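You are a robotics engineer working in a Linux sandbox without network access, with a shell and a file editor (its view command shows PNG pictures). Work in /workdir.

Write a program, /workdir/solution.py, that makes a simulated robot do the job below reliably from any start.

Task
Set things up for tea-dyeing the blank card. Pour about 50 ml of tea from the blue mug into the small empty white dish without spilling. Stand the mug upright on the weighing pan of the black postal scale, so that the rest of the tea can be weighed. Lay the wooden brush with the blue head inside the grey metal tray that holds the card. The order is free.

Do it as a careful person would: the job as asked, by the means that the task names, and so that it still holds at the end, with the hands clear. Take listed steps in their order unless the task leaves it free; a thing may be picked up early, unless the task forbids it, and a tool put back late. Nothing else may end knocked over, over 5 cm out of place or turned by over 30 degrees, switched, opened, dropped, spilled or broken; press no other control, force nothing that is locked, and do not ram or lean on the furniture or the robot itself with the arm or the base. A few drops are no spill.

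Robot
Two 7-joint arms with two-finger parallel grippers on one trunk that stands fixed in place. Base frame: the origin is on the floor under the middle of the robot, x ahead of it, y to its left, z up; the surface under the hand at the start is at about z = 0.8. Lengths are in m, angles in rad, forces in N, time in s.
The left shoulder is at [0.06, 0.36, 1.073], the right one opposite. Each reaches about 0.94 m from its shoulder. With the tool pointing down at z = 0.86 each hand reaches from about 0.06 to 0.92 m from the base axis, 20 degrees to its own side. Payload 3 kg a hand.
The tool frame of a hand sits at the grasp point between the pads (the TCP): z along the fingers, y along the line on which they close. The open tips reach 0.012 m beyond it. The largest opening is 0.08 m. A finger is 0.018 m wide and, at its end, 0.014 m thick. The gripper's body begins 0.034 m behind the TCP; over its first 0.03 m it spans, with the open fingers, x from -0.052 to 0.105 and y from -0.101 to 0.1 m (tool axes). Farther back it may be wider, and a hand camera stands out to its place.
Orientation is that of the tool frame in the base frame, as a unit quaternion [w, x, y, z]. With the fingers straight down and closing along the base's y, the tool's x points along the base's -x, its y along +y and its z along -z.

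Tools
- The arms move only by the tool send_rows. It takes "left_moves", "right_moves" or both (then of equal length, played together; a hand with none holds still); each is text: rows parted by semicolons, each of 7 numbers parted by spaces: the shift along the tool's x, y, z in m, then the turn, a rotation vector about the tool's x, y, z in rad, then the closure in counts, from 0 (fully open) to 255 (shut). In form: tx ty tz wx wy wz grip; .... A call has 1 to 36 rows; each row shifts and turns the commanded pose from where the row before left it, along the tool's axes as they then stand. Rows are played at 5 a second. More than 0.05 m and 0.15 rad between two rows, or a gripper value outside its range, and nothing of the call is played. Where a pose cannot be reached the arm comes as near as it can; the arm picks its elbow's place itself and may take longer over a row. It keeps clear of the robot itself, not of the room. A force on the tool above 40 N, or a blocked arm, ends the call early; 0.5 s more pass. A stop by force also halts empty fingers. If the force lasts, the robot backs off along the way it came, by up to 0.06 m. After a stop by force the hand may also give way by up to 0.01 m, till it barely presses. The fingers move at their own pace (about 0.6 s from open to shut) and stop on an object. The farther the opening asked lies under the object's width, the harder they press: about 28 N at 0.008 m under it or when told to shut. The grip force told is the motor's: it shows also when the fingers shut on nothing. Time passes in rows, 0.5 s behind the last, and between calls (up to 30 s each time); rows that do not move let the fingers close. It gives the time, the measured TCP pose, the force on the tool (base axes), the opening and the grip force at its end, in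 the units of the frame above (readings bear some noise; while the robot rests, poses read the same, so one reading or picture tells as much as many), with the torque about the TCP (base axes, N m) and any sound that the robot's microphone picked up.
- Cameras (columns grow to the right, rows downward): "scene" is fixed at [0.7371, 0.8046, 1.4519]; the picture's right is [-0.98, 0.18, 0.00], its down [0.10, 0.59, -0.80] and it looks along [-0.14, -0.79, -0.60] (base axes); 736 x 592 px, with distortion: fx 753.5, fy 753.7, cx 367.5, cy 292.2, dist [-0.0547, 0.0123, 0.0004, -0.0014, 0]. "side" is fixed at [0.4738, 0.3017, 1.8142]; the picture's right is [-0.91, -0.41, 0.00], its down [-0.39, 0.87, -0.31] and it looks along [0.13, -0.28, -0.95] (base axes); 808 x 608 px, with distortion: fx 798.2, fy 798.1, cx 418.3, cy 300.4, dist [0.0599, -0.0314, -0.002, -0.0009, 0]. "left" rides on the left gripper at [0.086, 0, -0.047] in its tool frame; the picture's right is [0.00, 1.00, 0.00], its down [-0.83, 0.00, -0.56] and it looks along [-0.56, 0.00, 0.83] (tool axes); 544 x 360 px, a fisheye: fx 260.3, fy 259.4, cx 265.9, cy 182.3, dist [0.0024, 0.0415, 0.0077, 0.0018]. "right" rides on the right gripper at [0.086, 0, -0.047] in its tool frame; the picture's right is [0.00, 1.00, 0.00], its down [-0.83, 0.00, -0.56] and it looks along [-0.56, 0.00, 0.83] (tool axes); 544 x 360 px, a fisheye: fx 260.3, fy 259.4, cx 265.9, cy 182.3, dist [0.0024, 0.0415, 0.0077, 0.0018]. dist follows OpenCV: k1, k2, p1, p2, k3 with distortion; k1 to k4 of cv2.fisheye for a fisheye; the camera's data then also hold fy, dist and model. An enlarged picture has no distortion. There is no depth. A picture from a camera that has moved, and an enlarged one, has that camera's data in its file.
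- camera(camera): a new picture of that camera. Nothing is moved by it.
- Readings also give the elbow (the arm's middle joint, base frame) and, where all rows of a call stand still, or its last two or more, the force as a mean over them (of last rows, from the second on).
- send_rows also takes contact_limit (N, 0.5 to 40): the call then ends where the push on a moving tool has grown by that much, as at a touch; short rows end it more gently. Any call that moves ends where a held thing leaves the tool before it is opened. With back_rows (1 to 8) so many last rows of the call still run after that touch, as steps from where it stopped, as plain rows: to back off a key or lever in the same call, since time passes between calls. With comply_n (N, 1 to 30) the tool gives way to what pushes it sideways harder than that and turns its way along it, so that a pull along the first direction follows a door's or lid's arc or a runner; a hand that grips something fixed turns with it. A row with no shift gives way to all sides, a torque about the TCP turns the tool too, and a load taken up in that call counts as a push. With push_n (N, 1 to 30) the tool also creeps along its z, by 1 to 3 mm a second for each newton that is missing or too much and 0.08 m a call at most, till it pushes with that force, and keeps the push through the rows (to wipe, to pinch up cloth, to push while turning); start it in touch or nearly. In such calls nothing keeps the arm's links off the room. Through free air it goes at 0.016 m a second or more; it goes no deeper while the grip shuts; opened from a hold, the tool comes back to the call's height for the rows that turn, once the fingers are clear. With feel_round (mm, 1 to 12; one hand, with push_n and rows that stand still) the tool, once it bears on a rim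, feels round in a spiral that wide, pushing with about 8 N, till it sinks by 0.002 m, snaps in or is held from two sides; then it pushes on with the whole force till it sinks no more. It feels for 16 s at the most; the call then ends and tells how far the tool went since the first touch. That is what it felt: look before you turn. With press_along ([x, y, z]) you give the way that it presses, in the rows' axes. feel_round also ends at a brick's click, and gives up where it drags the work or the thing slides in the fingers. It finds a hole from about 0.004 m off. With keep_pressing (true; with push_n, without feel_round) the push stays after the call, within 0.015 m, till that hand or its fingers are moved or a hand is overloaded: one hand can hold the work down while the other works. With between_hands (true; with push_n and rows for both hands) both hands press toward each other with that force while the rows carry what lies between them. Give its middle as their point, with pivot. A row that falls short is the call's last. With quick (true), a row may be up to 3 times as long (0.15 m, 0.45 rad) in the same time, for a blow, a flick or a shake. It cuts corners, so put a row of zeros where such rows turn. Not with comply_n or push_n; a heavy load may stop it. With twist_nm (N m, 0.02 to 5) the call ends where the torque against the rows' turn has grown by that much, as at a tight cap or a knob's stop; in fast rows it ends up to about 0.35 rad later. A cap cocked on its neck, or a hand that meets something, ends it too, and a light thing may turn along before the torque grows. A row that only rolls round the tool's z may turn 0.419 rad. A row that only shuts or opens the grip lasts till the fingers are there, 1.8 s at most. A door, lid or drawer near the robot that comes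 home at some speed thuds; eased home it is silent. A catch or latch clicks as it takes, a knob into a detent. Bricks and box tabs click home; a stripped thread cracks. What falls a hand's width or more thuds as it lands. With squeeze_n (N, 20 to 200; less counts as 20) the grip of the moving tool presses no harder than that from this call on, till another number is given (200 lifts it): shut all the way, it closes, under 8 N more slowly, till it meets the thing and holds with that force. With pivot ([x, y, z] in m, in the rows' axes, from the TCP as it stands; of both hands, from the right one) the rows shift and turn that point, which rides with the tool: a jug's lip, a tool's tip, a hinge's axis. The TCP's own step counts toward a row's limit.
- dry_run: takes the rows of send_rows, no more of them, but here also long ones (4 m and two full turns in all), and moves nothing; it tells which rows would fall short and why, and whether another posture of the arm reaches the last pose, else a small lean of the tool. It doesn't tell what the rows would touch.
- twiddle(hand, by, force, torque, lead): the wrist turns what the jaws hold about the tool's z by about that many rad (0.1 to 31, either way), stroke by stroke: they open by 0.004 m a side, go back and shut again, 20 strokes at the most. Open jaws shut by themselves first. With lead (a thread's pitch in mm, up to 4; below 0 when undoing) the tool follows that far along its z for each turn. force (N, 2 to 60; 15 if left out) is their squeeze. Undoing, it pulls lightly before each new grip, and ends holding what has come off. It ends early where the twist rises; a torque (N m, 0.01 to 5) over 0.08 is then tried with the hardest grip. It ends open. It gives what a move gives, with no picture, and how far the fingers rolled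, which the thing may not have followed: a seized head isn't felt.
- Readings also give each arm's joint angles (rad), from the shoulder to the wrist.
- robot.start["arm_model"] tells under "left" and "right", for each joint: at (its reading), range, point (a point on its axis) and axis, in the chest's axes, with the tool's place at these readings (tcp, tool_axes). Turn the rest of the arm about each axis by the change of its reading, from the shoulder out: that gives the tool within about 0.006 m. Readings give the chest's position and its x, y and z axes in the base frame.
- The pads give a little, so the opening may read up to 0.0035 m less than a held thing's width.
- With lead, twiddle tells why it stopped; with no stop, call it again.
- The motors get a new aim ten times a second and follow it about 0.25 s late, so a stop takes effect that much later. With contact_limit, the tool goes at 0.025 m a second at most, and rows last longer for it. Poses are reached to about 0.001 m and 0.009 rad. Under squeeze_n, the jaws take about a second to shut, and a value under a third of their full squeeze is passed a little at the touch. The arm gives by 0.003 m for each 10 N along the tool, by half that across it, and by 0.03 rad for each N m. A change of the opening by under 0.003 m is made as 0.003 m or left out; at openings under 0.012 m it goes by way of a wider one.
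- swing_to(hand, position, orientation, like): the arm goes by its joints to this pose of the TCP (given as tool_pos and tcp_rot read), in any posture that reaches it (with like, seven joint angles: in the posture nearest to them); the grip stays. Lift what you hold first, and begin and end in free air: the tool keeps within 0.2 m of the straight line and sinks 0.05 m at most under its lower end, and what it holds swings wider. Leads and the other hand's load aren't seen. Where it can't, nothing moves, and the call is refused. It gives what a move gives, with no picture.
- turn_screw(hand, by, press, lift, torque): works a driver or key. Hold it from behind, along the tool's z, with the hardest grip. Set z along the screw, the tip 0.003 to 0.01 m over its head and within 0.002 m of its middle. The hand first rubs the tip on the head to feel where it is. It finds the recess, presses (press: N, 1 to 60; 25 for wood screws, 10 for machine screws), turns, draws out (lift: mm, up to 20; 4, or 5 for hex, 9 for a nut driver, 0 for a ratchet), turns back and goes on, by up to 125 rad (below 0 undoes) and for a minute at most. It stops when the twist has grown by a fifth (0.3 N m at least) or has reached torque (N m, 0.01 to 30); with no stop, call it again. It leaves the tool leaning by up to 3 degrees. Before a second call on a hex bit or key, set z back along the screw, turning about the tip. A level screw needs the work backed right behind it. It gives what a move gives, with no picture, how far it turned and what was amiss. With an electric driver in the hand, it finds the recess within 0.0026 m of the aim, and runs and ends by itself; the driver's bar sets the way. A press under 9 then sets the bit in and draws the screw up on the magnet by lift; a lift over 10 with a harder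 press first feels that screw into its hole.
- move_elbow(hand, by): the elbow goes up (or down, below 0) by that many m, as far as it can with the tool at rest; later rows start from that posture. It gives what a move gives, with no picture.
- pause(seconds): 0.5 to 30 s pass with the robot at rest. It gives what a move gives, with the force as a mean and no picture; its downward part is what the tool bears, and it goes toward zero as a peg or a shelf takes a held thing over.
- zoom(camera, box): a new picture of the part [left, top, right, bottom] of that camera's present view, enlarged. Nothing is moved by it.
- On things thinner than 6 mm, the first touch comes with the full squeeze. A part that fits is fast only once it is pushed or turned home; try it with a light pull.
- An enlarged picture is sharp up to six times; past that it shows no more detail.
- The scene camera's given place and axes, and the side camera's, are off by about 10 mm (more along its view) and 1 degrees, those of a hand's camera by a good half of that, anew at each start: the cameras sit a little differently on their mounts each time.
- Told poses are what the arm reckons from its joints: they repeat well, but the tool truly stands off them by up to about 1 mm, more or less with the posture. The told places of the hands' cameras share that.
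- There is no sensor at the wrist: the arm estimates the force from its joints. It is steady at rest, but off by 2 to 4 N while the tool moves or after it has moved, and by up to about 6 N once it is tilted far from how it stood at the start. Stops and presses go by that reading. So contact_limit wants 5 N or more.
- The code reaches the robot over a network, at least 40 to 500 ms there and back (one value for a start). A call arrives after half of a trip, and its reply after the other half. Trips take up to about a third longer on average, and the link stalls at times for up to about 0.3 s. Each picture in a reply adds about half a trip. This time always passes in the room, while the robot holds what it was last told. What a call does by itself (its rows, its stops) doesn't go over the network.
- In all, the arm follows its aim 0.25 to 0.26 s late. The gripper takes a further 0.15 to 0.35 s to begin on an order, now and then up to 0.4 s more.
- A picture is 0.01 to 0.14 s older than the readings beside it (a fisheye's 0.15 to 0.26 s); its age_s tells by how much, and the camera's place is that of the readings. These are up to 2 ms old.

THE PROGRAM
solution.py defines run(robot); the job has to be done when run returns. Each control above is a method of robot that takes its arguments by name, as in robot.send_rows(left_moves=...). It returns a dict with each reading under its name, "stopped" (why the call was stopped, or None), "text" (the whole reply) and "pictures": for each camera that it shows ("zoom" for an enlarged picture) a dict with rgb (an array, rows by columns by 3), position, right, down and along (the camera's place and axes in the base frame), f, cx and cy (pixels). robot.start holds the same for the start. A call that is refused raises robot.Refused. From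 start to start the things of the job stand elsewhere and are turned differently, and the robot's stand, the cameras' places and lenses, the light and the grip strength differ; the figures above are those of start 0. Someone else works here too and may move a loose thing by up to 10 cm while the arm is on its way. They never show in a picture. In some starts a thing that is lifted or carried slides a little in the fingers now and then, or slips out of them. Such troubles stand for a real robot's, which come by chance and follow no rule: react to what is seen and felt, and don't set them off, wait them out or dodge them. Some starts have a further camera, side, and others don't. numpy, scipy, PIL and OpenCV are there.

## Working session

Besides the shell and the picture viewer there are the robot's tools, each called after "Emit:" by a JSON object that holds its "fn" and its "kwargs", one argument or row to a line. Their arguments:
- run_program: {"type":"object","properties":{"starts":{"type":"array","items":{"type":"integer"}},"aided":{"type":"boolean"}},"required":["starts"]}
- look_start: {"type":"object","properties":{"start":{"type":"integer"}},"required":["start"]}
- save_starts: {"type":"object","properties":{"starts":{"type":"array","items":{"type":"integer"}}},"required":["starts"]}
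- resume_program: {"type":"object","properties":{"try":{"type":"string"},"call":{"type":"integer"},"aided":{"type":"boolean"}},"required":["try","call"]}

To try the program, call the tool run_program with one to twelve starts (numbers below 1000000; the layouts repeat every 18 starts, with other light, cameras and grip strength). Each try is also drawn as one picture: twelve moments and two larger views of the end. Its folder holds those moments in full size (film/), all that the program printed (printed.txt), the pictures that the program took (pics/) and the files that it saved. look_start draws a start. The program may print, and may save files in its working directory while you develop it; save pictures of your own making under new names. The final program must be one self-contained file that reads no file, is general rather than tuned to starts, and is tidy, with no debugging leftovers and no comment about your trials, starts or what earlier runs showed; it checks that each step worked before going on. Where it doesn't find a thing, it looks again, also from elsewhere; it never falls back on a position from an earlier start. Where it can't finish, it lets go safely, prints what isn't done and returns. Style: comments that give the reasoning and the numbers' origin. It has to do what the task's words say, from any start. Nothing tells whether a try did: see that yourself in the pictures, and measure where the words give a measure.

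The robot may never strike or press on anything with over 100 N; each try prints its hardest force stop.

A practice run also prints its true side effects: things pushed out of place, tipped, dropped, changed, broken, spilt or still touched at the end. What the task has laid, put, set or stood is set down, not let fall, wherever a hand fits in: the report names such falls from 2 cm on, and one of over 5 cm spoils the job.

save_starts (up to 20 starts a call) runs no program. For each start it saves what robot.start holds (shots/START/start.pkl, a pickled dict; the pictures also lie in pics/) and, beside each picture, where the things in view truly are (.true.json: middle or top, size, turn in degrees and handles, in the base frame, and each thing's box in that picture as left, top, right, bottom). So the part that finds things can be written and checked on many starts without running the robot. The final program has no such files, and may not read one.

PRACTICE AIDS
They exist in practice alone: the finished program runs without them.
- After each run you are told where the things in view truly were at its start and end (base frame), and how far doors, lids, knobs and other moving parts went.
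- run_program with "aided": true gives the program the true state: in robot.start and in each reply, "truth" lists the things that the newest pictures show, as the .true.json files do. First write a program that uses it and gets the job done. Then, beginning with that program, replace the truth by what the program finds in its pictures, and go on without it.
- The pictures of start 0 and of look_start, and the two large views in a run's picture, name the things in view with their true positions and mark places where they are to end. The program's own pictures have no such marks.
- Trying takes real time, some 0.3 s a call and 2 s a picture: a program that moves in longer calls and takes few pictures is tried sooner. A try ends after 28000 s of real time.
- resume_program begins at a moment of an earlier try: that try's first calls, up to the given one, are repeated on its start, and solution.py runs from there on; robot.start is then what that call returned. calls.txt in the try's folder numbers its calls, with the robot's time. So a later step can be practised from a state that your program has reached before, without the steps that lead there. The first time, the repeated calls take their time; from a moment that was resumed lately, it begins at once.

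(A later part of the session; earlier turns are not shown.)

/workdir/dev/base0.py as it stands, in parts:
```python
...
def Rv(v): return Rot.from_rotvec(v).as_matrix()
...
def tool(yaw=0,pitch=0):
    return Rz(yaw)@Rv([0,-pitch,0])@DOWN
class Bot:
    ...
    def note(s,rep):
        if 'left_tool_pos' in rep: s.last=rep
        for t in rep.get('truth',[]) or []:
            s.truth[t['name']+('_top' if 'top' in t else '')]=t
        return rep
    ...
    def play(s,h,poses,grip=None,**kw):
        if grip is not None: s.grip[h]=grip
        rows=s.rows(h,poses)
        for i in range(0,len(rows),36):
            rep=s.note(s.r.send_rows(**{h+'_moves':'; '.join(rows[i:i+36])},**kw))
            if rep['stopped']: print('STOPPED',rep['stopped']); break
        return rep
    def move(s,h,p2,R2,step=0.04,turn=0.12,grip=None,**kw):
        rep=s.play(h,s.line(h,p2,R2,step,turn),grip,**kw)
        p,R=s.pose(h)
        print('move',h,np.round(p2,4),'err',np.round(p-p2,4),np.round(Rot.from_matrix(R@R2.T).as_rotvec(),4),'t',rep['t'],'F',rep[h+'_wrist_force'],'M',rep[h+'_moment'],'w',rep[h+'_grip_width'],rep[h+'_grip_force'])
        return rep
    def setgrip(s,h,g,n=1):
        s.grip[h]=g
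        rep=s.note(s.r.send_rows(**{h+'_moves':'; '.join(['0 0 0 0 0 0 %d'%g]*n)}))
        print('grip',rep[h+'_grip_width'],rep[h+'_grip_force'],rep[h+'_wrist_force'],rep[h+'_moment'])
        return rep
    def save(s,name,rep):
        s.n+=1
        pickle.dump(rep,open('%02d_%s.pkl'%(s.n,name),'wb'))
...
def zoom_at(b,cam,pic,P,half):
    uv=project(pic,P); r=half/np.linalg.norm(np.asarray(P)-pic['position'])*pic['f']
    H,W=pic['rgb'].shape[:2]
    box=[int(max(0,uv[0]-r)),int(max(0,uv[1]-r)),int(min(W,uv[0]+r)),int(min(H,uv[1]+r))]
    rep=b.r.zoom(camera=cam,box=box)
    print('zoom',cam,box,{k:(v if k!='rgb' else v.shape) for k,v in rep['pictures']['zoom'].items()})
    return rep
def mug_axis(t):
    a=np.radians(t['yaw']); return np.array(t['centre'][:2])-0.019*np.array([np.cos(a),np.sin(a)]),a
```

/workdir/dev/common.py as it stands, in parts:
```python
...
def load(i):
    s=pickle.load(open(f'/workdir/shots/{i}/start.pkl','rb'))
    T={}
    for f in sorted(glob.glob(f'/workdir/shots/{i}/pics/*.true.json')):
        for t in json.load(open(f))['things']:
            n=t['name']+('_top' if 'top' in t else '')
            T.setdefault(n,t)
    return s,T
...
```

```bash
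cd /workdir/dev; cat > mont.py <<'E'
import sys, cv2, numpy as np
# usage: mont.py out ncols cellh files...
out,nc,h=sys.argv[1],int(sys.argv[2]),int(sys.argv[3])
ims=[cv2.imread(f) for f in sys.argv[4:]]
ims=[cv2.resize(i,(int(i.shape[1]*h/i.shape[0]),h),interpolation=cv2.INTER_AREA) for i in ims]
rows=[np.hstack(ims[k:k+nc]) for k in range(0,len(ims),nc)]
W=max(r.shape[1] for r in rows)
cv2.imwrite(out,np.vstack([np.pad(r,((0,0),(0,W-r.shape[1]),(0,0))) for r in rows]))
E
cd ../runs/002_start0/pics; python3 /workdir/dev/mont.py /workdir/dev/m.png 3 500 001_zoom.png 002_zoom.png 003_zoom.png 007_zoom.png 012_zoom.png 013_zoom.png
```

```text
(no output)
```

View /workdir/dev/m.png

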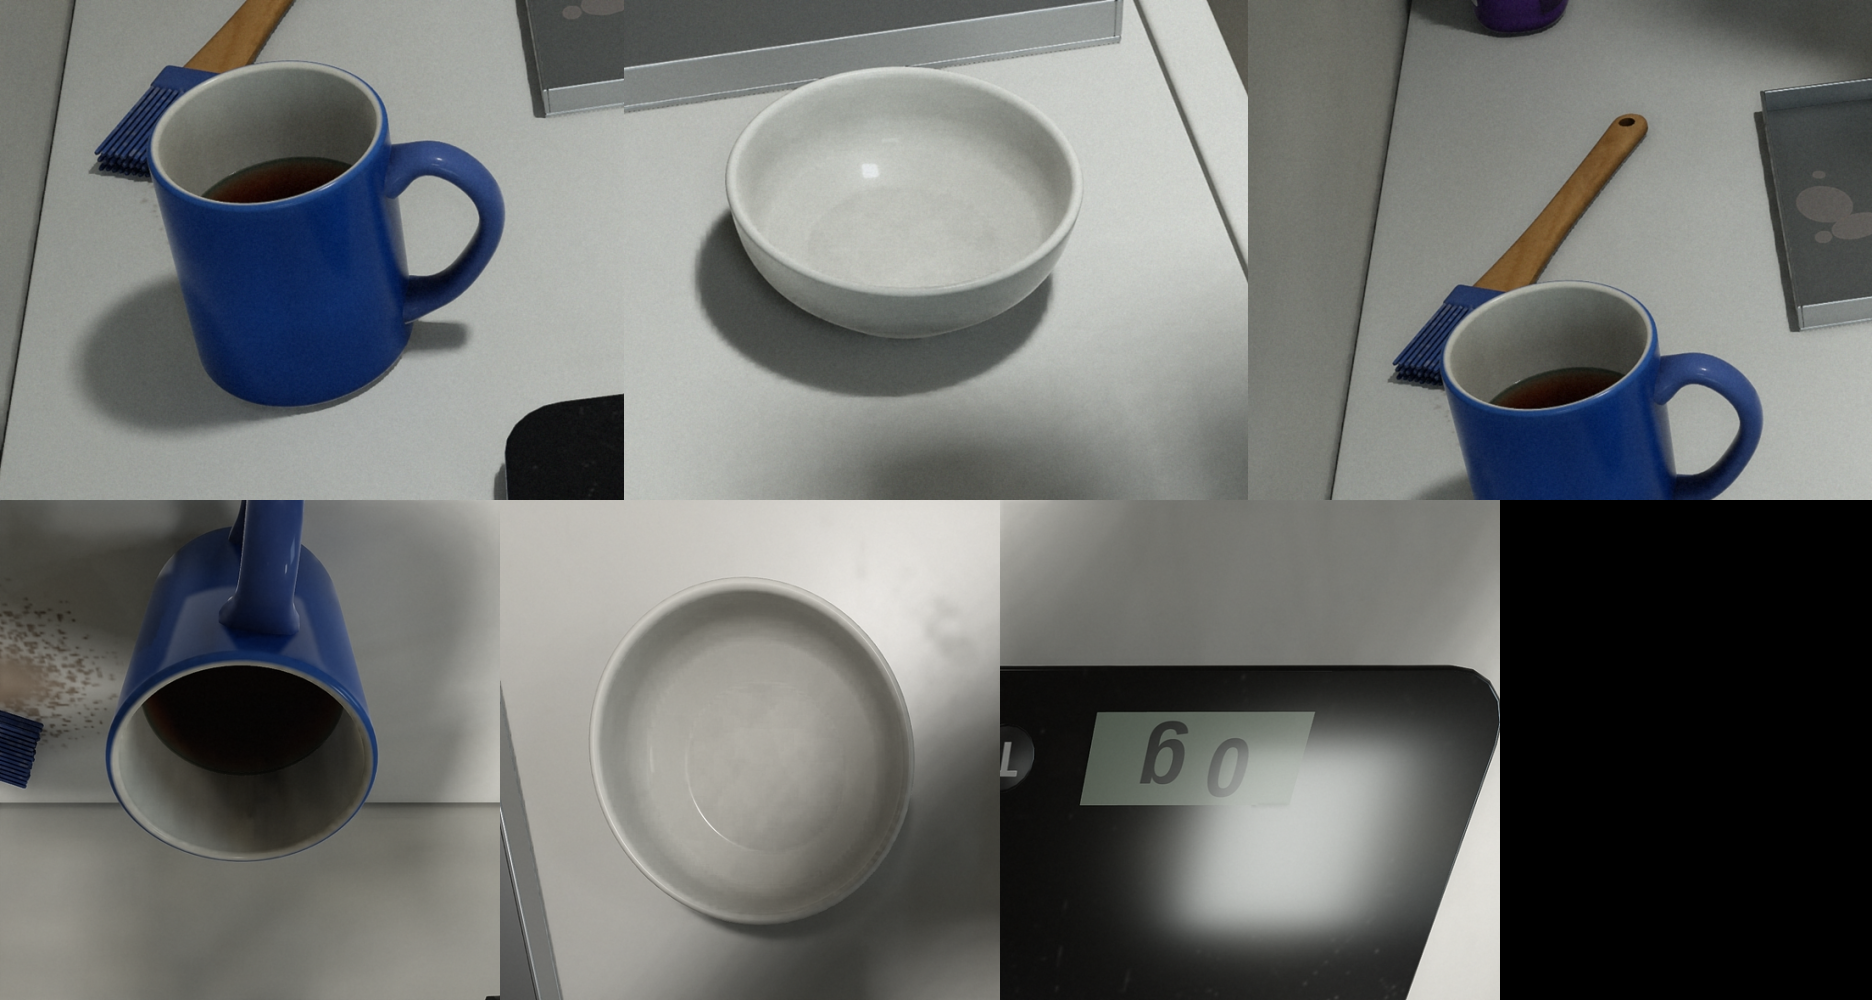

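```bash
cd /workdir/dev; cat > e2.py <<'E'
def run(robot):
    b=Bot(robot)
    c,a=mug_axis(b.truth['mug'])
    sc=robot.start['pictures']['scene']
    d=np.array(b.truth['dye dish']['centre']); pan=np.array(b.truth['postal scale pan_top']['top'])
    b.move('right',[0.5,-0.35,1.1],tool(0,0))
    R0=tool(0,0.15)
    g=np.array([c[0],c[1]-0.037,0.883])
    b.move('left',g+[-0.01,0,0.07],R0,grip=150)
    b.move('left',g+[0,0,0.03],R0)
    b.move('left',g,R0,contact_limit=8)
    b.save('z',zoom_at(b,'scene',sc,[*c,0.88],0.09))
    b.save('c',robot.camera(camera='left'))
    b.setgrip('left',255)
    b.save('c',robot.camera(camera='left'))
    b.move('left',g+[0,0,0.04],R0,step=0.01)
    b.save('z',zoom_at(b,'scene',sc,[*c,0.90],0.09))
    b.save('c',robot.camera(camera='left'))
    print(b.truth['mug'])
    g2=np.array([pan[0],pan[1]-0.037,0.883+0.018])
    b.move('left',g2+[0,0,0.022],R0,step=0.015)
    b.move('left',g2,R0,step=0.005)
    b.setgrip('left',150)
    robot.pause(seconds=2)
    b.save('z',zoom_at(b,'scene',sc,pan+[-0.05,0,0.02],0.10))
    b.save('c',robot.camera(camera='left'))
    print(b.truth['mug'])
    b.setgrip('left',255)
    b.move('left',g2+[0,0,0.03],R0,step=0.01)
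    # lip relative to the TCP, mug upright
    lip0=np.array([0,0.037+0.038,0.012])
    def pose(th,lip):
        T=Rv([-th,0,0]); return lip-T@lip0,T@R0
    lip=np.array([d[0],d[1]-0.012,0.925])
    b.move('left',*pose(0,lip),step=0.015)
    prev=0
    for deg in [20,35,40,43,46,49,52,55,45,20,0]:
        ps=[]
        n=max(2,int(abs(deg-prev)/2.5))
        for t in np.linspace(prev,deg,n+1)[1:]:
            th=np.radians(t); lip[2]=0.826+0.095*np.cos(th)
            ps.append(pose(th,lip.copy()))
        prev=deg
        rep=b.play('left',ps)
        print(deg,rep['t'],rep['left_wrist_force'],rep['left_moment'],rep['left_grip_width'],[l for l in rep['text'].split('\n') if not l.startswith(('left','right','chest','t:'))])
        if deg>=35 or deg==0:
            b.save('z',zoom_at(b,'scene',sc,d+[0,-0.03,0.05],0.10))
            b.save('c',b.note(robot.camera(camera='left')))
            print(b.truth['mug'],b.truth['dye dish'])
    b.move('left',g2+[0,0,0.022],R0,step=0.015)
    b.move('left',g2,R0,step=0.005)
    b.setgrip('left',150)
    b.move('left',g2+[0,0,0.08],R0)
    robot.pause(seconds=2)
    b.save('z',zoom_at(b,'scene',sc,pan+[-0.05,0,0.02],0.10))
    b.save('z',zoom_at(b,'scene',sc,d,0.06))
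    b.save('c',robot.camera(camera='left'))
E
sed -i "s/    print('zoom',cam,box.*/    b.note(rep)/" base0.py
cat base0.py e2.py > ../solution.py
```

```text
(no output)
```

Emit:
{"fn": "run_program", "kwargs": {
  "starts": [0],
  "aided": true
}}

```text
start 0: the program ran to its end; ended at 76 s after 57 calls; force stops 0; side effects: spilled 14 ml or g; dye dish was pushed out of place; something was spilt; picture: runs/003_start0/film.png
truly, at the start (base frame, m): mug middle [0.818, 0.122, 0.847], turned 172.0 degrees; dye dish middle [0.579, 0.077, 0.815], turned 157.0 degrees; postal scale pan top [0.676, 0.27, 0.818], turned -90.0 degrees; paste brush middle [0.86, -0.074, 0.806], turned 66.0 degrees; dyeing tray top [0.63, -0.087, 0.802], turned 3.0 degrees; dyeing tray middle [0.63, -0.087, 0.807], turned 3.0 degrees; blank dyeing card middle [0.63, -0.087, 0.802], turned 6.0 degrees; postal scale tare button middle [0.572, 0.215, 0.819], slid to -0.0 (shut 0.0, open 0.002); sponge middle [0.59, -0.3, 0.816]; postal scale middle [0.658, 0.27, 0.809], turned -90.0 degrees; spray bottle trigger middle [0.878, -0.269, 0.98], turned to -0.0 degrees (shut 0.0, open 20.0); spray bottle middle [0.878, -0.3, 0.912], turned -90.0 degrees; wax pellet middle [0.651, 0.454, 0.805], turned 29.0 degrees; wax pellet middle [0.632, 0.473, 0.805], turned -56.0 degrees; wax pellet middle [0.669, 0.456, 0.805], turned 97.0 degrees; wax pellet middle [0.649, 0.474, 0.805], turned 12.0 degrees
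truly, at the end (base frame, m): mug middle [0.659, 0.271, 0.865], turned 170.0 degrees; dye dish middle [0.561, 0.171, 0.815], turned -160.0 degrees; postal scale pan top [0.675, 0.282, 0.818], turned -99.0 degrees; paste brush middle [0.86, -0.074, 0.806], turned 66.0 degrees; dyeing tray top [0.63, -0.087, 0.802], turned 3.0 degrees; postal scale middle [0.658, 0.284, 0.809], turned -99.0 degrees; postal scale tare button middle [0.564, 0.243, 0.819], slid to -0.0 (shut 0.0, open 0.002); wax pellet middle [0.651, 0.454, 0.805], turned 29.0 degrees; wax pellet middle [0.629, 0.451, 0.805], turned -39.0 degrees; wax pellet middle [0.669, 0.456, 0.805], turned 97.0 degrees; wax pellet middle [0.671, 0.472, 0.805], turned 80.0 degrees; paste tin middle [0.888, 0.35, 0.811], turned -90.0 degrees; wax pellet middle [0.649, 0.474, 0.805], turned 12.0 degrees; wax pellet middle [0.632, 0.473, 0.805], turned -56.0 degrees; sponge middle [0.59, -0.3, 0.816]; wax pellet tray middle [0.65, 0.48, 0.806], turned -90.0 degrees
truly, parts that move: postal scale tare button slides from 0 (shut) to 2 (open) mm: -0 at the start, -0 to -0 on the way, -0 at the end; spray bottle trigger turns from 0 (shut) to 20 (open) degrees: -0 at the start, -0 to -0 on the way, -0 at the end; right supply cupboard door turns from 0 (shut) to 108 (open) degrees: 0 at the start, 0 to 0 on the way, 0 at the end
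e dish', 'centre': [0.579, 0.077, 0.815], 'size': [0.085, 0.083, 0.03], 'yaw': 156.0, 'tilt': 0, 'foot_top_z': [0.8, 0.83]}
49 47.7 [0.2, -4.4, -4.4] [0.5, 0.11, -0.21] 0.0059 []
{'name': 'mug', 'centre': [0.563, 0.004, 0.883], 'size': [0.116, 0.078, 0.095], 'yaw': 174.0, 'tilt': 50, 'foot_top_z': [0.816, 0.951], 'handles': [[0.51, 0.016, 0.881]]} {'name': 'dye dish', 'centre': [0.579, 0.077, 0.815], 'size': [0.085, 0.083, 0.03], 'yaw': 156.0, 'tilt': 0, 'foot_top_z': [0.8, 0.83]}
52 49.9 [-0.7, -4.9, -5.0] [0.54, -0.01, -0.14] 0.0059 []
{'name': 'mug', 'centre': [0.562, 0.005, 0.883], 'size': [0.116, 0.078, 0.095], 'yaw': 174.0, 'tilt': 53, 'foot_top_z': [0.816, 0.951], 'handles': [[0.509, 0.017, 0.881]]} {'name': 'dye dish', 'centre': [0.579, 0.077, 0.815], 'size': [0.085, 0.083, 0.03], 'yaw': 156.0, 'tilt': 0, 'foot_top_z': [0.8, 0.83]}
55 52.0 [-1.0, -5.9, -4.2] [0.66, 0.0, -0.11] 0.0059 []
{'name': 'mug', 'centre': [0.562, 0.004, 0.882], 'size': [0.116, 0.078, 0.095], 'yaw': 174.0, 'tilt': 56, 'foot_top_z': [0.815, 0.948], 'handles': [[0.509, 0.016, 0.879]]} {'name': 'dye dish', 'centre': [0.579, 0.077, 0.815], 'size': [0.085, 0.083, 0.03], 'yaw': 156.0, 'tilt': 0, 'foot_top_z': [0.8, 0.83]}
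45 54.6 [-0.7, -3.5, -4.0] [0.64, -0.14, -0.08] 0.0059 []
{'name': 'mug', 'centre': [0.562, 0.004, 0.884], 'size': [0.116, 0.078, 0.095], 'yaw': 173.0, 'tilt': 46, 'foot_top_z': [0.816, 0.952], 'handles': [[0.509, 0.016, 0.883]]} {'name': 'dye dish', 'centre': [0.579, 0.077, 0.815], 'size': [0.085, 0.083, 0.03], 'yaw': 156.0, 'tilt': 0, 'foot_top_z': [0.8, 0.83]}
20 58.6 [-1.7, -2.5, -3.6] [0.28, -0.11, 0.06] 0.0059 []
0 61.1 [-3.0, -0.8, -3.6] [0.01, -0.18, 0.07] 0.0059 []
{'name': 'mug', 'centre': [0.562, 0.029, 0.872], 'size': [0.116, 0.078, 0.095], 'yaw': 170.0, 'tilt': 2, 'foot_top_z': [0.822, 0.921], 'handles': [[0.509, 0.039, 0.879]]} {'name': 'dye dish', 'centre': [0.58, 0.104, 0.815], 'size': [0.085, 0.083, 0.03], 'yaw': 156.0, 'tilt': 0, 'foot_top_z': [0.8, 0.83]}
move left [0.676 0.233 0.923] err [-0.0005 -0.0001 -0.0006] [ 0.0021  0.0058 -0.0018] t 66.5 F [-2.9, -2.5, -5.1] M [0.25, -0.37, 0.12] w 0.0059 27.3
move left [0.676 0.233 0.901] err [ 0.0005 -0.0004  0.0028] [ 0.0021 -0.0042 -0.0018] t 68.3 F [-1.8, -2.7, 0.9] M [0.2, -0.1, 0.02] w 0.0059 28.0
grip 0.0329 0.1 [-1.3, 0.7, 0.7] [0.03, -0.17, -0.04]
move left [0.676 0.233 0.981] err [-0.0002  0.0013 -0.0016] [ 0.0001  0.0038 -0.002 ] t 71.4 F [-0.8, -2.1, -0.8] M [0.32, -0.01, 0.0] w 0.0329 0.1
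```

```bash
cd /workdir/runs/003_start0; grep -v "^{" printed.txt | cut -c1-200 | head -32; grep "^{" printed.txt | cut -c1-140; ls pics/*.png | tr '\n' ' '; cd pics;  python3 /workdir/dev/mont.py /workdir/dev/m.png 5 300 $(ls *zoom.png)
```

```text
move right [ 0.5  -0.35  1.1 ] err [ 0.     -0.0002 -0.0002] [ 0.002 -0.002  0.   ] t 1.9 F [-0.9, -0.5, -2.0] M [-0.01, -0.11, -0.05] w 0.08 0.0
move left [0.8268 0.0824 0.953 ] err [-0.0001  0.0012  0.0011] [-0.0041  0.0018  0.0017] t 5.5 F [-1.4, -1.7, 0.4] M [0.29, -0.08, 0.04] w 0.0334 0.0
move left [0.8368 0.0824 0.913 ] err [-0.0003 -0.0004  0.    ] [ 0.006  -0.0022  0.0004] t 6.9 F [-2.1, 0.1, 1.0] M [0.05, -0.17, 0.02] w 0.0334 0.1
move left [0.8368 0.0824 0.883 ] err [0.0006 0.0001 0.0001] [-0.0041 -0.0002  0.0017] t 9.1 F [-1.0, -0.8, -0.6] M [0.13, -0.13, 0.13] w 0.0334 0.1
grip 0.0061 28.2 [-0.9, -0.6, 2.5] [0.34, -0.32, 0.02]
move left [0.8368 0.0824 0.923 ] err [-0.0001 -0.0006 -0.0013] [-0.0081 -0.0002  0.0014] t 13.5 F [-2.2, -2.0, -5.9] M [0.1, -0.32, 0.12] w 0.0061 27.6
move left [0.676 0.233 0.923] err [0.0004 0.0007 0.0003] [ 0.0001  0.0058 -0.002 ] t 19.1 F [-1.0, -1.5, -4.0] M [0.02, -0.08, -0.11] w 0.0061 27.9
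move left [0.676 0.233 0.901] err [ 0.0002 -0.0007  0.0013] [ 0.01   -0.0062  0.0007] t 20.9 F [-2.7, -0.4, 0.7] M [0.2, -0.11, 0.04] w 0.0061 28.3
grip 0.0331 0.1 [-0.7, -1.8, 0.8] [0.37, -0.13, 0.2]
grip 0.0059 28.2 [-0.8, -1.6, 1.7] [0.5, -0.08, 0.07]
move left [0.676 0.233 0.931] err [-0.0007  0.0011 -0.0022] [-0.0158  0.0018 -0.0032] t 29.6 F [-0.6, -1.4, -4.7] M [0.06, -0.05, 0.04] w 0.0059 28.1
move left [ 0.579 -0.01   0.913] err [ 0.0015 -0.0011  0.0006] [-0.0001 -0.0042  0.002 ] t 34.2 F [-1.2, -0.7, -1.4] M [0.01, -0.18, 0.19] w 0.0059 28.1
20 36.6 [-0.9, -1.9, -5.3] [0.11, -0.21, -0.1] 0.0059 []
35 38.6 [-1.0, -4.3, -4.5] [0.63, -0.15, -0.04] 0.0059 []
40 40.9 [-2.2, -4.0, -5.5] [0.42, -0.27, -0.01] 0.0059 []
43 43.0 [0.6, -5.2, -4.5] [0.64, -0.06, -0.21] 0.0059 []
46 45.2 [-2.2, -4.6, -4.9] [0.63, -0.19, -0.02] 0.0059 []
49 47.7 [0.2, -4.4, -4.4] [0.5, 0.11, -0.21] 0.0059 []
52 49.9 [-0.7, -4.9, -5.0] [0.54, -0.01, -0.14] 0.0059 []
55 52.0 [-1.0, -5.9, -4.2] [0.66, 0.0, -0.11] 0.0059 []
45 54.6 [-0.7, -3.5, -4.0] [0.64, -0.14, -0.08] 0.0059 []
20 58.6 [-1.7, -2.5, -3.6] [0.28, -0.11, 0.06] 0.0059 []
0 61.1 [-3.0, -0.8, -3.6] [0.01, -0.18, 0.07] 0.0059 []
move left [0.676 0.233 0.923] err [-0.0005 -0.0001 -0.0006] [ 0.0021  0.0058 -0.0018] t 66.5 F [-2.9, -2.5, -5.1] M [0.25, -0.37, 0.12] w 0.0059 27.3
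move left [0.676 0.233 0.901] err [ 0.0005 -0.0004  0.0028] [ 0.0021 -0.0042 -0.0018] t 68.3 F [-1.8, -2.7, 0.9] M [0.2, -0.1, 0.02] w 0.0059 28.0
grip 0.0329 0.1 [-1.3, 0.7, 0.7] [0.03, -0.17, -0.04]
move left [0.676 0.233 0.981] err [-0.0002  0.0013 -0.0016] [ 0.0001  0.0038 -0.002 ] t 71.4 F [-0.8, -2.1, -0.8] M [0.32, -0.01, 0.0] w 0.0329 0.1
{'name': 'mug', 'centre': [0.82, 0.121, 0.885], 'size': [0.116, 0.078, 0.095], 'yaw': 170.0, 'tilt': 2, 'foot_top_z': [0.835, 0.934], 'handl
{'name': 'mug', 'centre': [0.659, 0.271, 0.865], 'size': [0.116, 0.078, 0.095], 'yaw': 170.0, 'tilt': 0, 'foot_top_z': [0.818, 0.913], 'hand
{'name': 'mug', 'centre': [0.562, 0.007, 0.885], 'size': [0.116, 0.078, 0.095], 'yaw': 172.0, 'tilt': 37, 'foot_top_z': [0.818, 0.951], 'han
{'name': 'mug', 'centre': [0.562, 0.006, 0.884], 'size': [0.116, 0.078, 0.095], 'yaw': 173.0, 'tilt': 42, 'foot_top_z': [0.816, 0.951], 'han
{'name': 'mug', 'centre': [0.561, 0.006, 0.884], 'size': [0.116, 0.078, 0.095], 'yaw': 173.0, 'tilt': 44, 'foot_top_z': [0.817, 0.952], 'han
{'name': 'mug', 'centre': [0.562, 0.004, 0.884], 'size': [0.116, 0.078, 0.095], 'yaw': 173.0, 'tilt': 48, 'foot_top_z': [0.816, 0.951], 'han
{'name': 'mug', 'centre': [0.563, 0.004, 0.883], 'size': [0.116, 0.078, 0.095], 'yaw': 174.0, 'tilt': 50, 'foot_top_z': [0.816, 0.951], 'han
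{'name': 'mug', 'centre': [0.562, 0.005, 0.883], 'size': [0.116, 0.078, 0.095], 'yaw': 174.0, 'tilt': 53, 'foot_top_z': [0.816, 0.951], 'han
{'name': 'mug', 'centre': [0.562, 0.004, 0.882], 'size': [0.116, 0.078, 0.095], 'yaw': 174.0, 'tilt': 56, 'foot_top_z': [0.815, 0.948], 'han
{'name': 'mug', 'centre': [0.562, 0.004, 0.884], 'size': [0.116, 0.078, 0.095], 'yaw': 173.0, 'tilt': 46, 'foot_top_z': [0.816, 0.952], 'han
{'name': 'mug', 'centre': [0.562, 0.029, 0.872], 'size': [0.116, 0.078, 0.095], 'yaw': 170.0, 'tilt': 2, 'foot_top_z': [0.822, 0.921], 'hand
pics/000_left.png pics/000_right.png pics/000_scene.png pics/000_side.png pics/006_zoom.png pics/007_left.png pics/010_left.png pics/012_zoom.png pics/013_left.png pics/020_zoom.png pics/021_left.png pics/028_zoom.png pics/029_left.png pics/032_zoom.png pics/033_left.png pics/035_zoom.png pics/036_left.png pics/039_zoom.png pics/040_left.png pics/042_zoom.png pics/043_left.png pics/045_zoom.png pics/046_left.png pics/049_zoom.png pics/050_left.png pics/052_zoom.png pics/053_left.png pics/057_zoom.png pics/058_left.png pics/066_zoom.png pics/067_zoom.png pics/068_left.png 
```

View /workdir/dev/m.png

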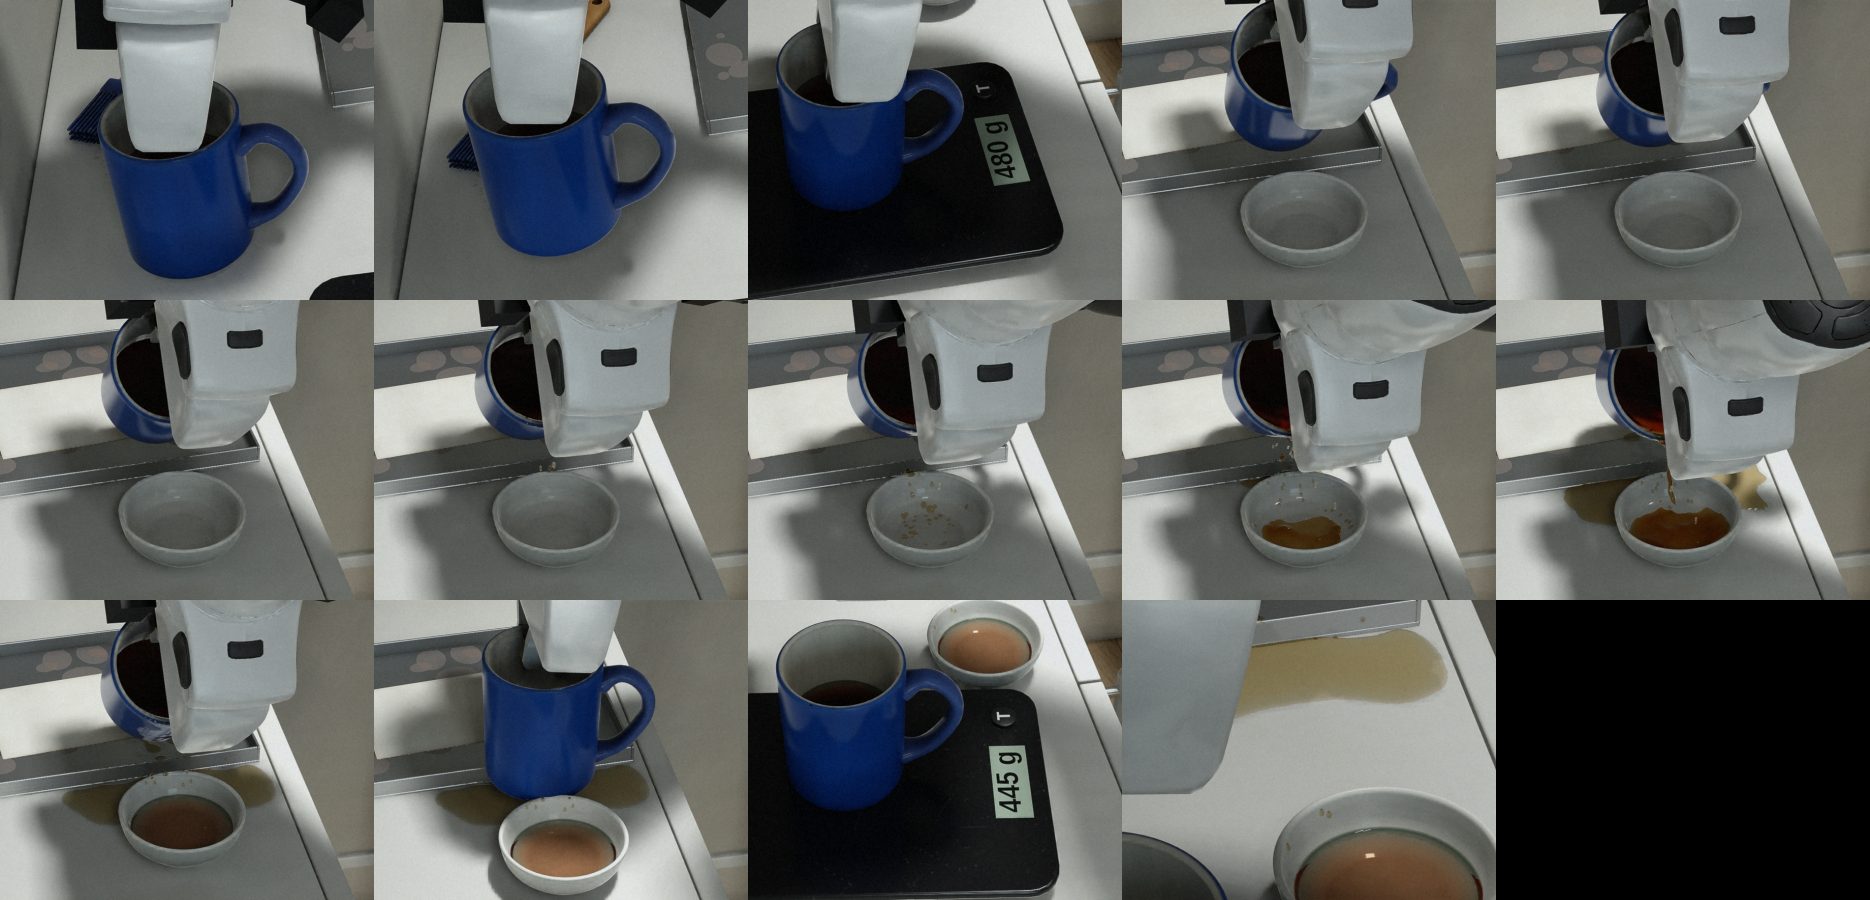

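```bash
cd /workdir/runs/003_start0/pics;  python3 /workdir/dev/mont.py /workdir/dev/m.png 3 520 042_zoom.png 045_zoom.png 049_zoom.png 052_zoom.png 057_zoom.png;  python3 /workdir/dev/mont.py /workdir/dev/m2.png 3 360 007_left.png 013_left.png 036_left.png 046_left.png 050_left.png 053_left.png; ls ../film
```

```text
00_0s.png
01_6s.png
02_11s.png
03_19s.png
04_26s.png
05_34s.png
06_45s.png
07_51s.png
08_59s.png
09_67s.png
10_74s.png
11_76s.png
```

View /workdir/dev/m.png

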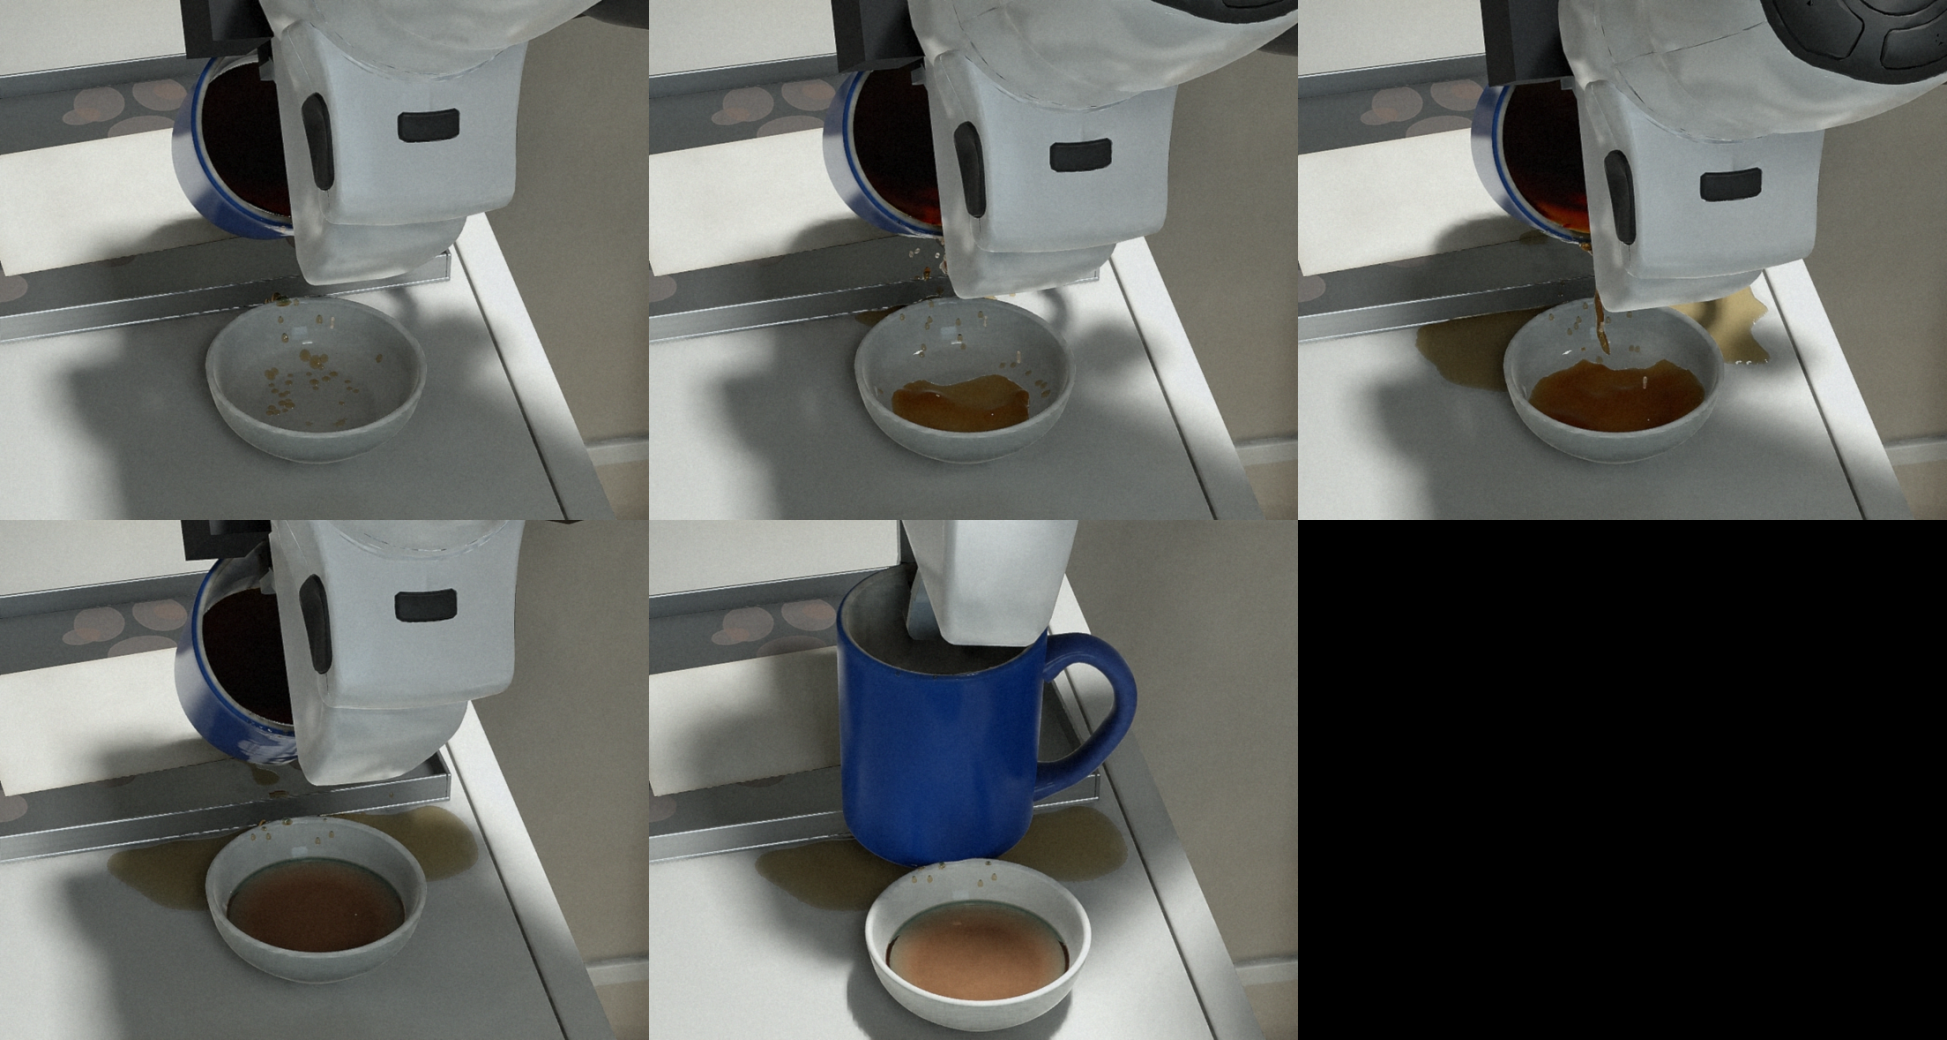

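View /workdir/dev/m2.png

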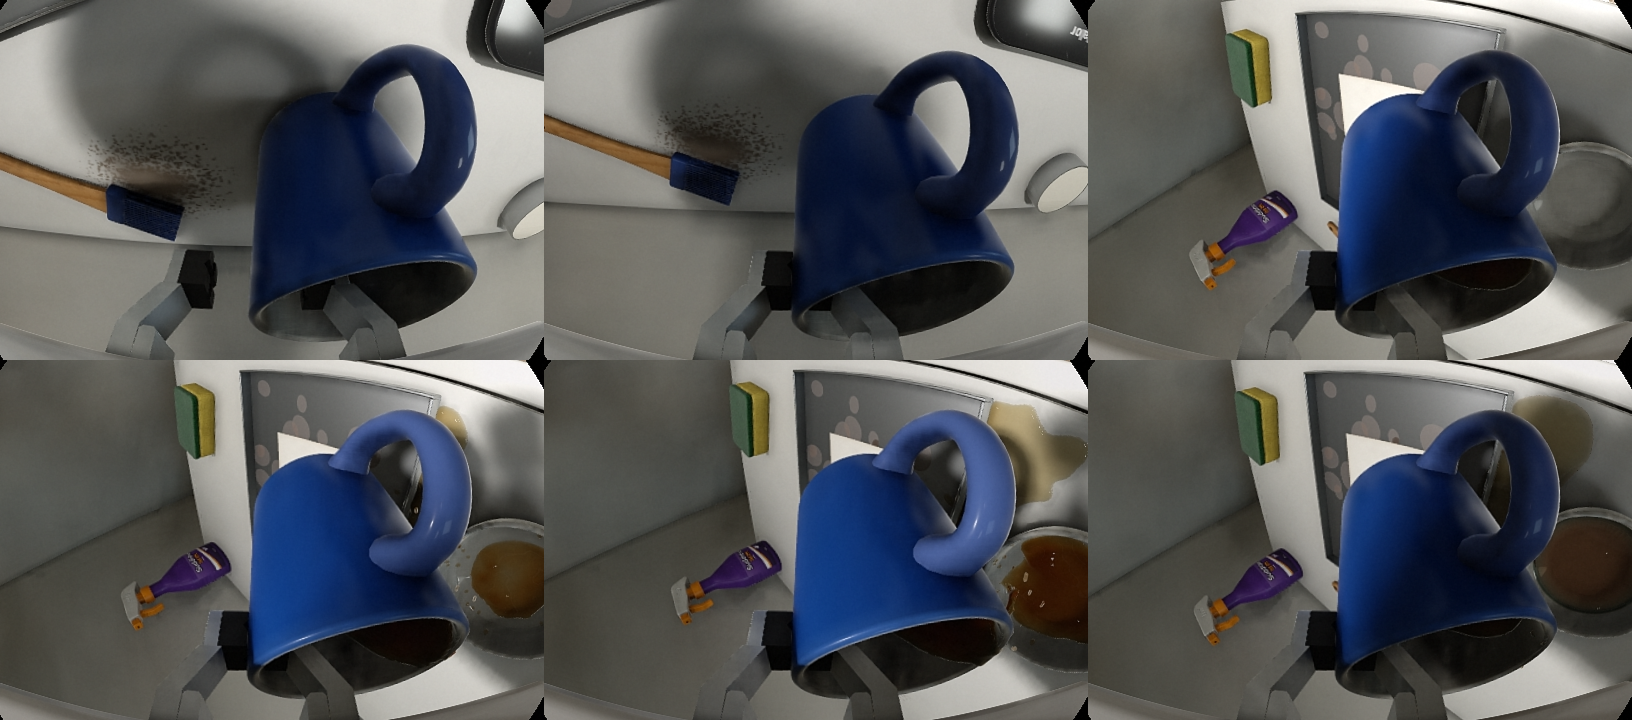

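```bash
cd /workdir
cd dev; cat > e3.py <<'E'
def run(robot):
    b=Bot(robot)
    c,a=mug_axis(b.truth['mug'])
    d=np.array(b.truth['dye dish']['centre']); pan=np.array(b.truth['postal scale pan_top']['top'])
    R0=tool(0,0.15)
    g=np.array([c[0],c[1]-0.037,0.883])
    b.move('right',[0.42,-0.25,1.05],tool(0,0.5))
    b.move('left',g+[-0.01,0,0.07],R0,grip=150)
    b.move('left',g,R0,step=0.015)
    b.setgrip('left',255)
    b.move('left',g+[0,0,0.06],R0,step=0.01)
    lip0=np.array([0,0.037+0.038,0.012])
    def pose(th,lip):
        T=Rv([-th,0,0]); return lip-T@lip0,T@R0
    lip=np.array([d[0],d[1]+0.010,0.94])
    b.move('left',*pose(0,lip),step=0.015)
    def tilt(a0,a1,n,hold=0):
        ps=[]
        for t in list(np.linspace(a0,a1,n+1)[1:])+[a1]*hold:
            th=np.radians(t); lip[2]=0.835+0.095*np.cos(th) if t<30 else 0.835+0.006+0.052/np.tan(th) if t>38 else np.interp(t,[30,38],[0.917,0.9076])
            ps.append(pose(th,lip.copy()))
        return ps
    b.play('left',tilt(0,38,14))
    b.move('right',[d[0]-0.15,d[1]-0.015,0.905],tool(0,0.98))
    pic=robot.camera(camera='right')['pictures']['right']
    b.save('z',zoom_at(b,'right',pic,d+[0,-0.015,0.04],0.075))
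    b.play('left',tilt(38,58,4))
    for k in range(6):
        rep=zoom_at(b,'right',pic,d+[0,-0.015,0.04],0.075); b.save('z',rep); print(b.truth['mug'])
    b.play('left',tilt(58,38,3))
    b.save('z',zoom_at(b,'right',pic,d+[0,-0.015,0.04],0.075))
    b.move('right',[0.42,-0.25,1.05],tool(0,0.5))
    b.play('left',tilt(38,0,12))
    g2=np.array([pan[0],pan[1]-0.037,0.883+0.018])
    b.move('left',g2+[0,0,0.03],R0,step=0.015)
    b.move('left',g2,R0,step=0.005)
    b.setgrip('left',150)
    b.move('left',g2+[0,0,0.08],R0)
    sc=robot.start['pictures']['scene']
    b.save('z',zoom_at(b,'scene',sc,(pan+d)/2,0.15))
E
cat base0.py e3.py > ../solution.py
```

```text
(no output)
```

Emit:
{"fn": "run_program", "kwargs": {
  "starts": [0],
  "aided": true
}}

```text
start 0: the program ran to its end; ended at 48 s after 26 calls; force stops 0; side effects: none; picture: runs/004_start0/film.png
truly, at the start (base frame, m): mug middle [0.818, 0.122, 0.847], turned 172.0 degrees; dye dish middle [0.579, 0.077, 0.815], turned 157.0 degrees; postal scale pan top [0.676, 0.27, 0.818], turned -90.0 degrees; paste brush middle [0.86, -0.074, 0.806], turned 66.0 degrees; dyeing tray top [0.63, -0.087, 0.802], turned 3.0 degrees; dyeing tray middle [0.63, -0.087, 0.807], turned 3.0 degrees; blank dyeing card middle [0.63, -0.087, 0.802], turned 6.0 degrees; postal scale tare button middle [0.572, 0.215, 0.819], slid to -0.0 (shut 0.0, open 0.002); sponge middle [0.59, -0.3, 0.816]; postal scale middle [0.658, 0.27, 0.809], turned -90.0 degrees; spray bottle trigger middle [0.878, -0.269, 0.98], turned to -0.0 degrees (shut 0.0, open 20.0); spray bottle middle [0.878, -0.3, 0.912], turned -90.0 degrees; wax pellet middle [0.651, 0.454, 0.805], turned 29.0 degrees; wax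 pellet middle [0.632, 0.473, 0.805], turned -56.0 degrees; wax pellet middle [0.669, 0.456, 0.805], turned 97.0 degrees; wax pellet middle [0.649, 0.474, 0.805], turned 12.0 degrees
truly, at the end (base frame, m): mug middle [0.658, 0.272, 0.865], turned 171.0 degrees; dye dish middle [0.579, 0.077, 0.815], turned 157.0 degrees; postal scale pan top [0.676, 0.27, 0.818], turned -90.0 degrees; paste brush middle [0.86, -0.074, 0.806], turned 66.0 degrees; dyeing tray top [0.63, -0.087, 0.802], turned 3.0 degrees; postal scale middle [0.658, 0.27, 0.809], turned -90.0 degrees; postal scale tare button middle [0.572, 0.215, 0.819], slid to -0.0 (shut 0.0, open 0.002); wax pellet middle [0.669, 0.456, 0.805], turned 97.0 degrees; sponge middle [0.59, -0.3, 0.816]; paste tin middle [0.888, 0.35, 0.811], turned -90.0 degrees; wax pellet middle [0.649, 0.474, 0.805], turned 12.0 degrees; wax pellet middle [0.632, 0.473, 0.805], turned -56.0 degrees; wax pellet tray middle [0.65, 0.48, 0.806], turned -90.0 degrees; wax pellet middle [0.647, 0.489, 0.805], turned -5.0 degrees; wax pellet middle [0.633, 0.492, 0.805], turned -73.0 degrees; dyeing tray middle [0.63, -0.087, 0.807], turned 3.0 degrees
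truly, parts that move: postal scale tare button slides from 0 (shut) to 2 (open) mm: -0 at the start, -0 to -0 on the way, -0 at the end; spray bottle trigger turns from 0 (shut) to 20 (open) degrees: -0 at the start, -0 to -0 on the way, -0 at the end; right supply cupboard door turns from 0 (shut) to 108 (open) degrees: 0 at the start, 0 to 0 on the way, 0 at the end
.13, -0.14, -0.2] w 0.08 0.0
move left [0.8268 0.0824 0.953 ] err [-0.0003  0.0007  0.0011] [-0.002  -0.0002 -0.0001] t 6.1 F [-1.8, -1.2, -0.2] M [0.3, -0.23, 0.19] w 0.0334 0.0
move left [0.8368 0.0824 0.883 ] err [-0.     -0.0002 -0.0014] [-0.002   0.0018 -0.0001] t 8.9 F [-0.9, -0.5, 0.2] M [0.19, -0.04, 0.1] w 0.0334 0.0
grip 0.0061 28.2 [-1.1, -0.8, 2.7] [0.38, -0.15, 0.05]
move left [0.8368 0.0824 0.943 ] err [-0.     -0.0002 -0.0012] [-0.004  -0.0002 -0.0003] t 12.5 F [0.2, 0.4, -4.7] M [-0.11, 0.03, 0.03] w 0.0059 28.1
move left [0.579 0.012 0.928] err [-0.0002  0.0006  0.0016] [-0.0041  0.0058  0.0017] t 16.9 F [-0.8, -0.9, -5.6] M [0.03, -0.25, 0.0] w 0.0059 28.0
move right [0.429 0.062 0.905] err [-0.0007  0.     -0.0007] [-0.0054 -0.001   0.0016] t 23.4 F [0.0, 1.1, -0.9] M [0.25, -0.14, -0.23] w 0.08 0.1
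{'name': 'mug', 'centre': [0.561, 0.027, 0.88], 'size': [0.116, 0.078, 0.095], 'yaw': 175.0, 'tilt': 60, 'foot_top_z': [0.815, 0.945], 'handles': [[0.508, 0.039, 0.876]]}
{'name': 'mug', 'centre': [0.561, 0.027, 0.88], 'size': [0.116, 0.078, 0.095], 'yaw': 175.0, 'tilt': 60, 'foot_top_z': [0.815, 0.945], 'handles': [[0.508, 0.039, 0.877]]}
{'name': 'mug', 'centre': [0.561, 0.027, 0.88], 'size': [0.116, 0.078, 0.095], 'yaw': 175.0, 'tilt': 60, 'foot_top_z': [0.815, 0.945], 'handles': [[0.508, 0.039, 0.877]]}
{'name': 'mug', 'centre': [0.561, 0.027, 0.88], 'size': [0.116, 0.078, 0.095], 'yaw': 175.0, 'tilt': 60, 'foot_top_z': [0.815, 0.945], 'handles': [[0.508, 0.039, 0.877]]}
{'name': 'mug', 'centre': [0.561, 0.027, 0.88], 'size': [0.116, 0.078, 0.095], 'yaw': 175.0, 'tilt': 60, 'foot_top_z': [0.815, 0.945], 'handles': [[0.508, 0.039, 0.877]]}
{'name': 'mug', 'centre': [0.561, 0.027, 0.88], 'size': [0.116, 0.078, 0.095], 'yaw': 175.0, 'tilt': 60, 'foot_top_z': [0.815, 0.945], 'handles': [[0.508, 0.039, 0.877]]}
move right [ 0.42 -0.25  1.05] err [ 0.0003  0.0001 -0.0013] [0.0097 0.0008 0.0025] t 34.3 F [0.3, -0.6, -0.7] M [0.13, -0.17, -0.03] w 0.08 0.0
move left [0.676 0.233 0.931] err [ 0.0014 -0.001   0.0009] [ 0.0041 -0.0022 -0.0017] t 41.8 F [-0.9, -1.7, -4.8] M [0.1, -0.16, 0.13] w 0.0059 28.2
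move left [0.676 0.233 0.901] err [-0.0003  0.0008  0.0002] [0.002  0.0078 0.0001] t 44.8 F [-1.6, -2.0, -2.5] M [0.13, -0.07, 0.04] w 0.0059 27.7
grip 0.0329 0.1 [-1.3, -1.2, 0.7] [0.18, 0.03, 0.03]
move left [0.676 0.233 0.981] err [-0.0003  0.0001 -0.0004] [ 0.0001 -0.0022 -0.002 ] t 47.5 F [-0.9, 0.7, -0.5] M [-0.02, -0.07, -0.07] w 0.0329 0.0
```

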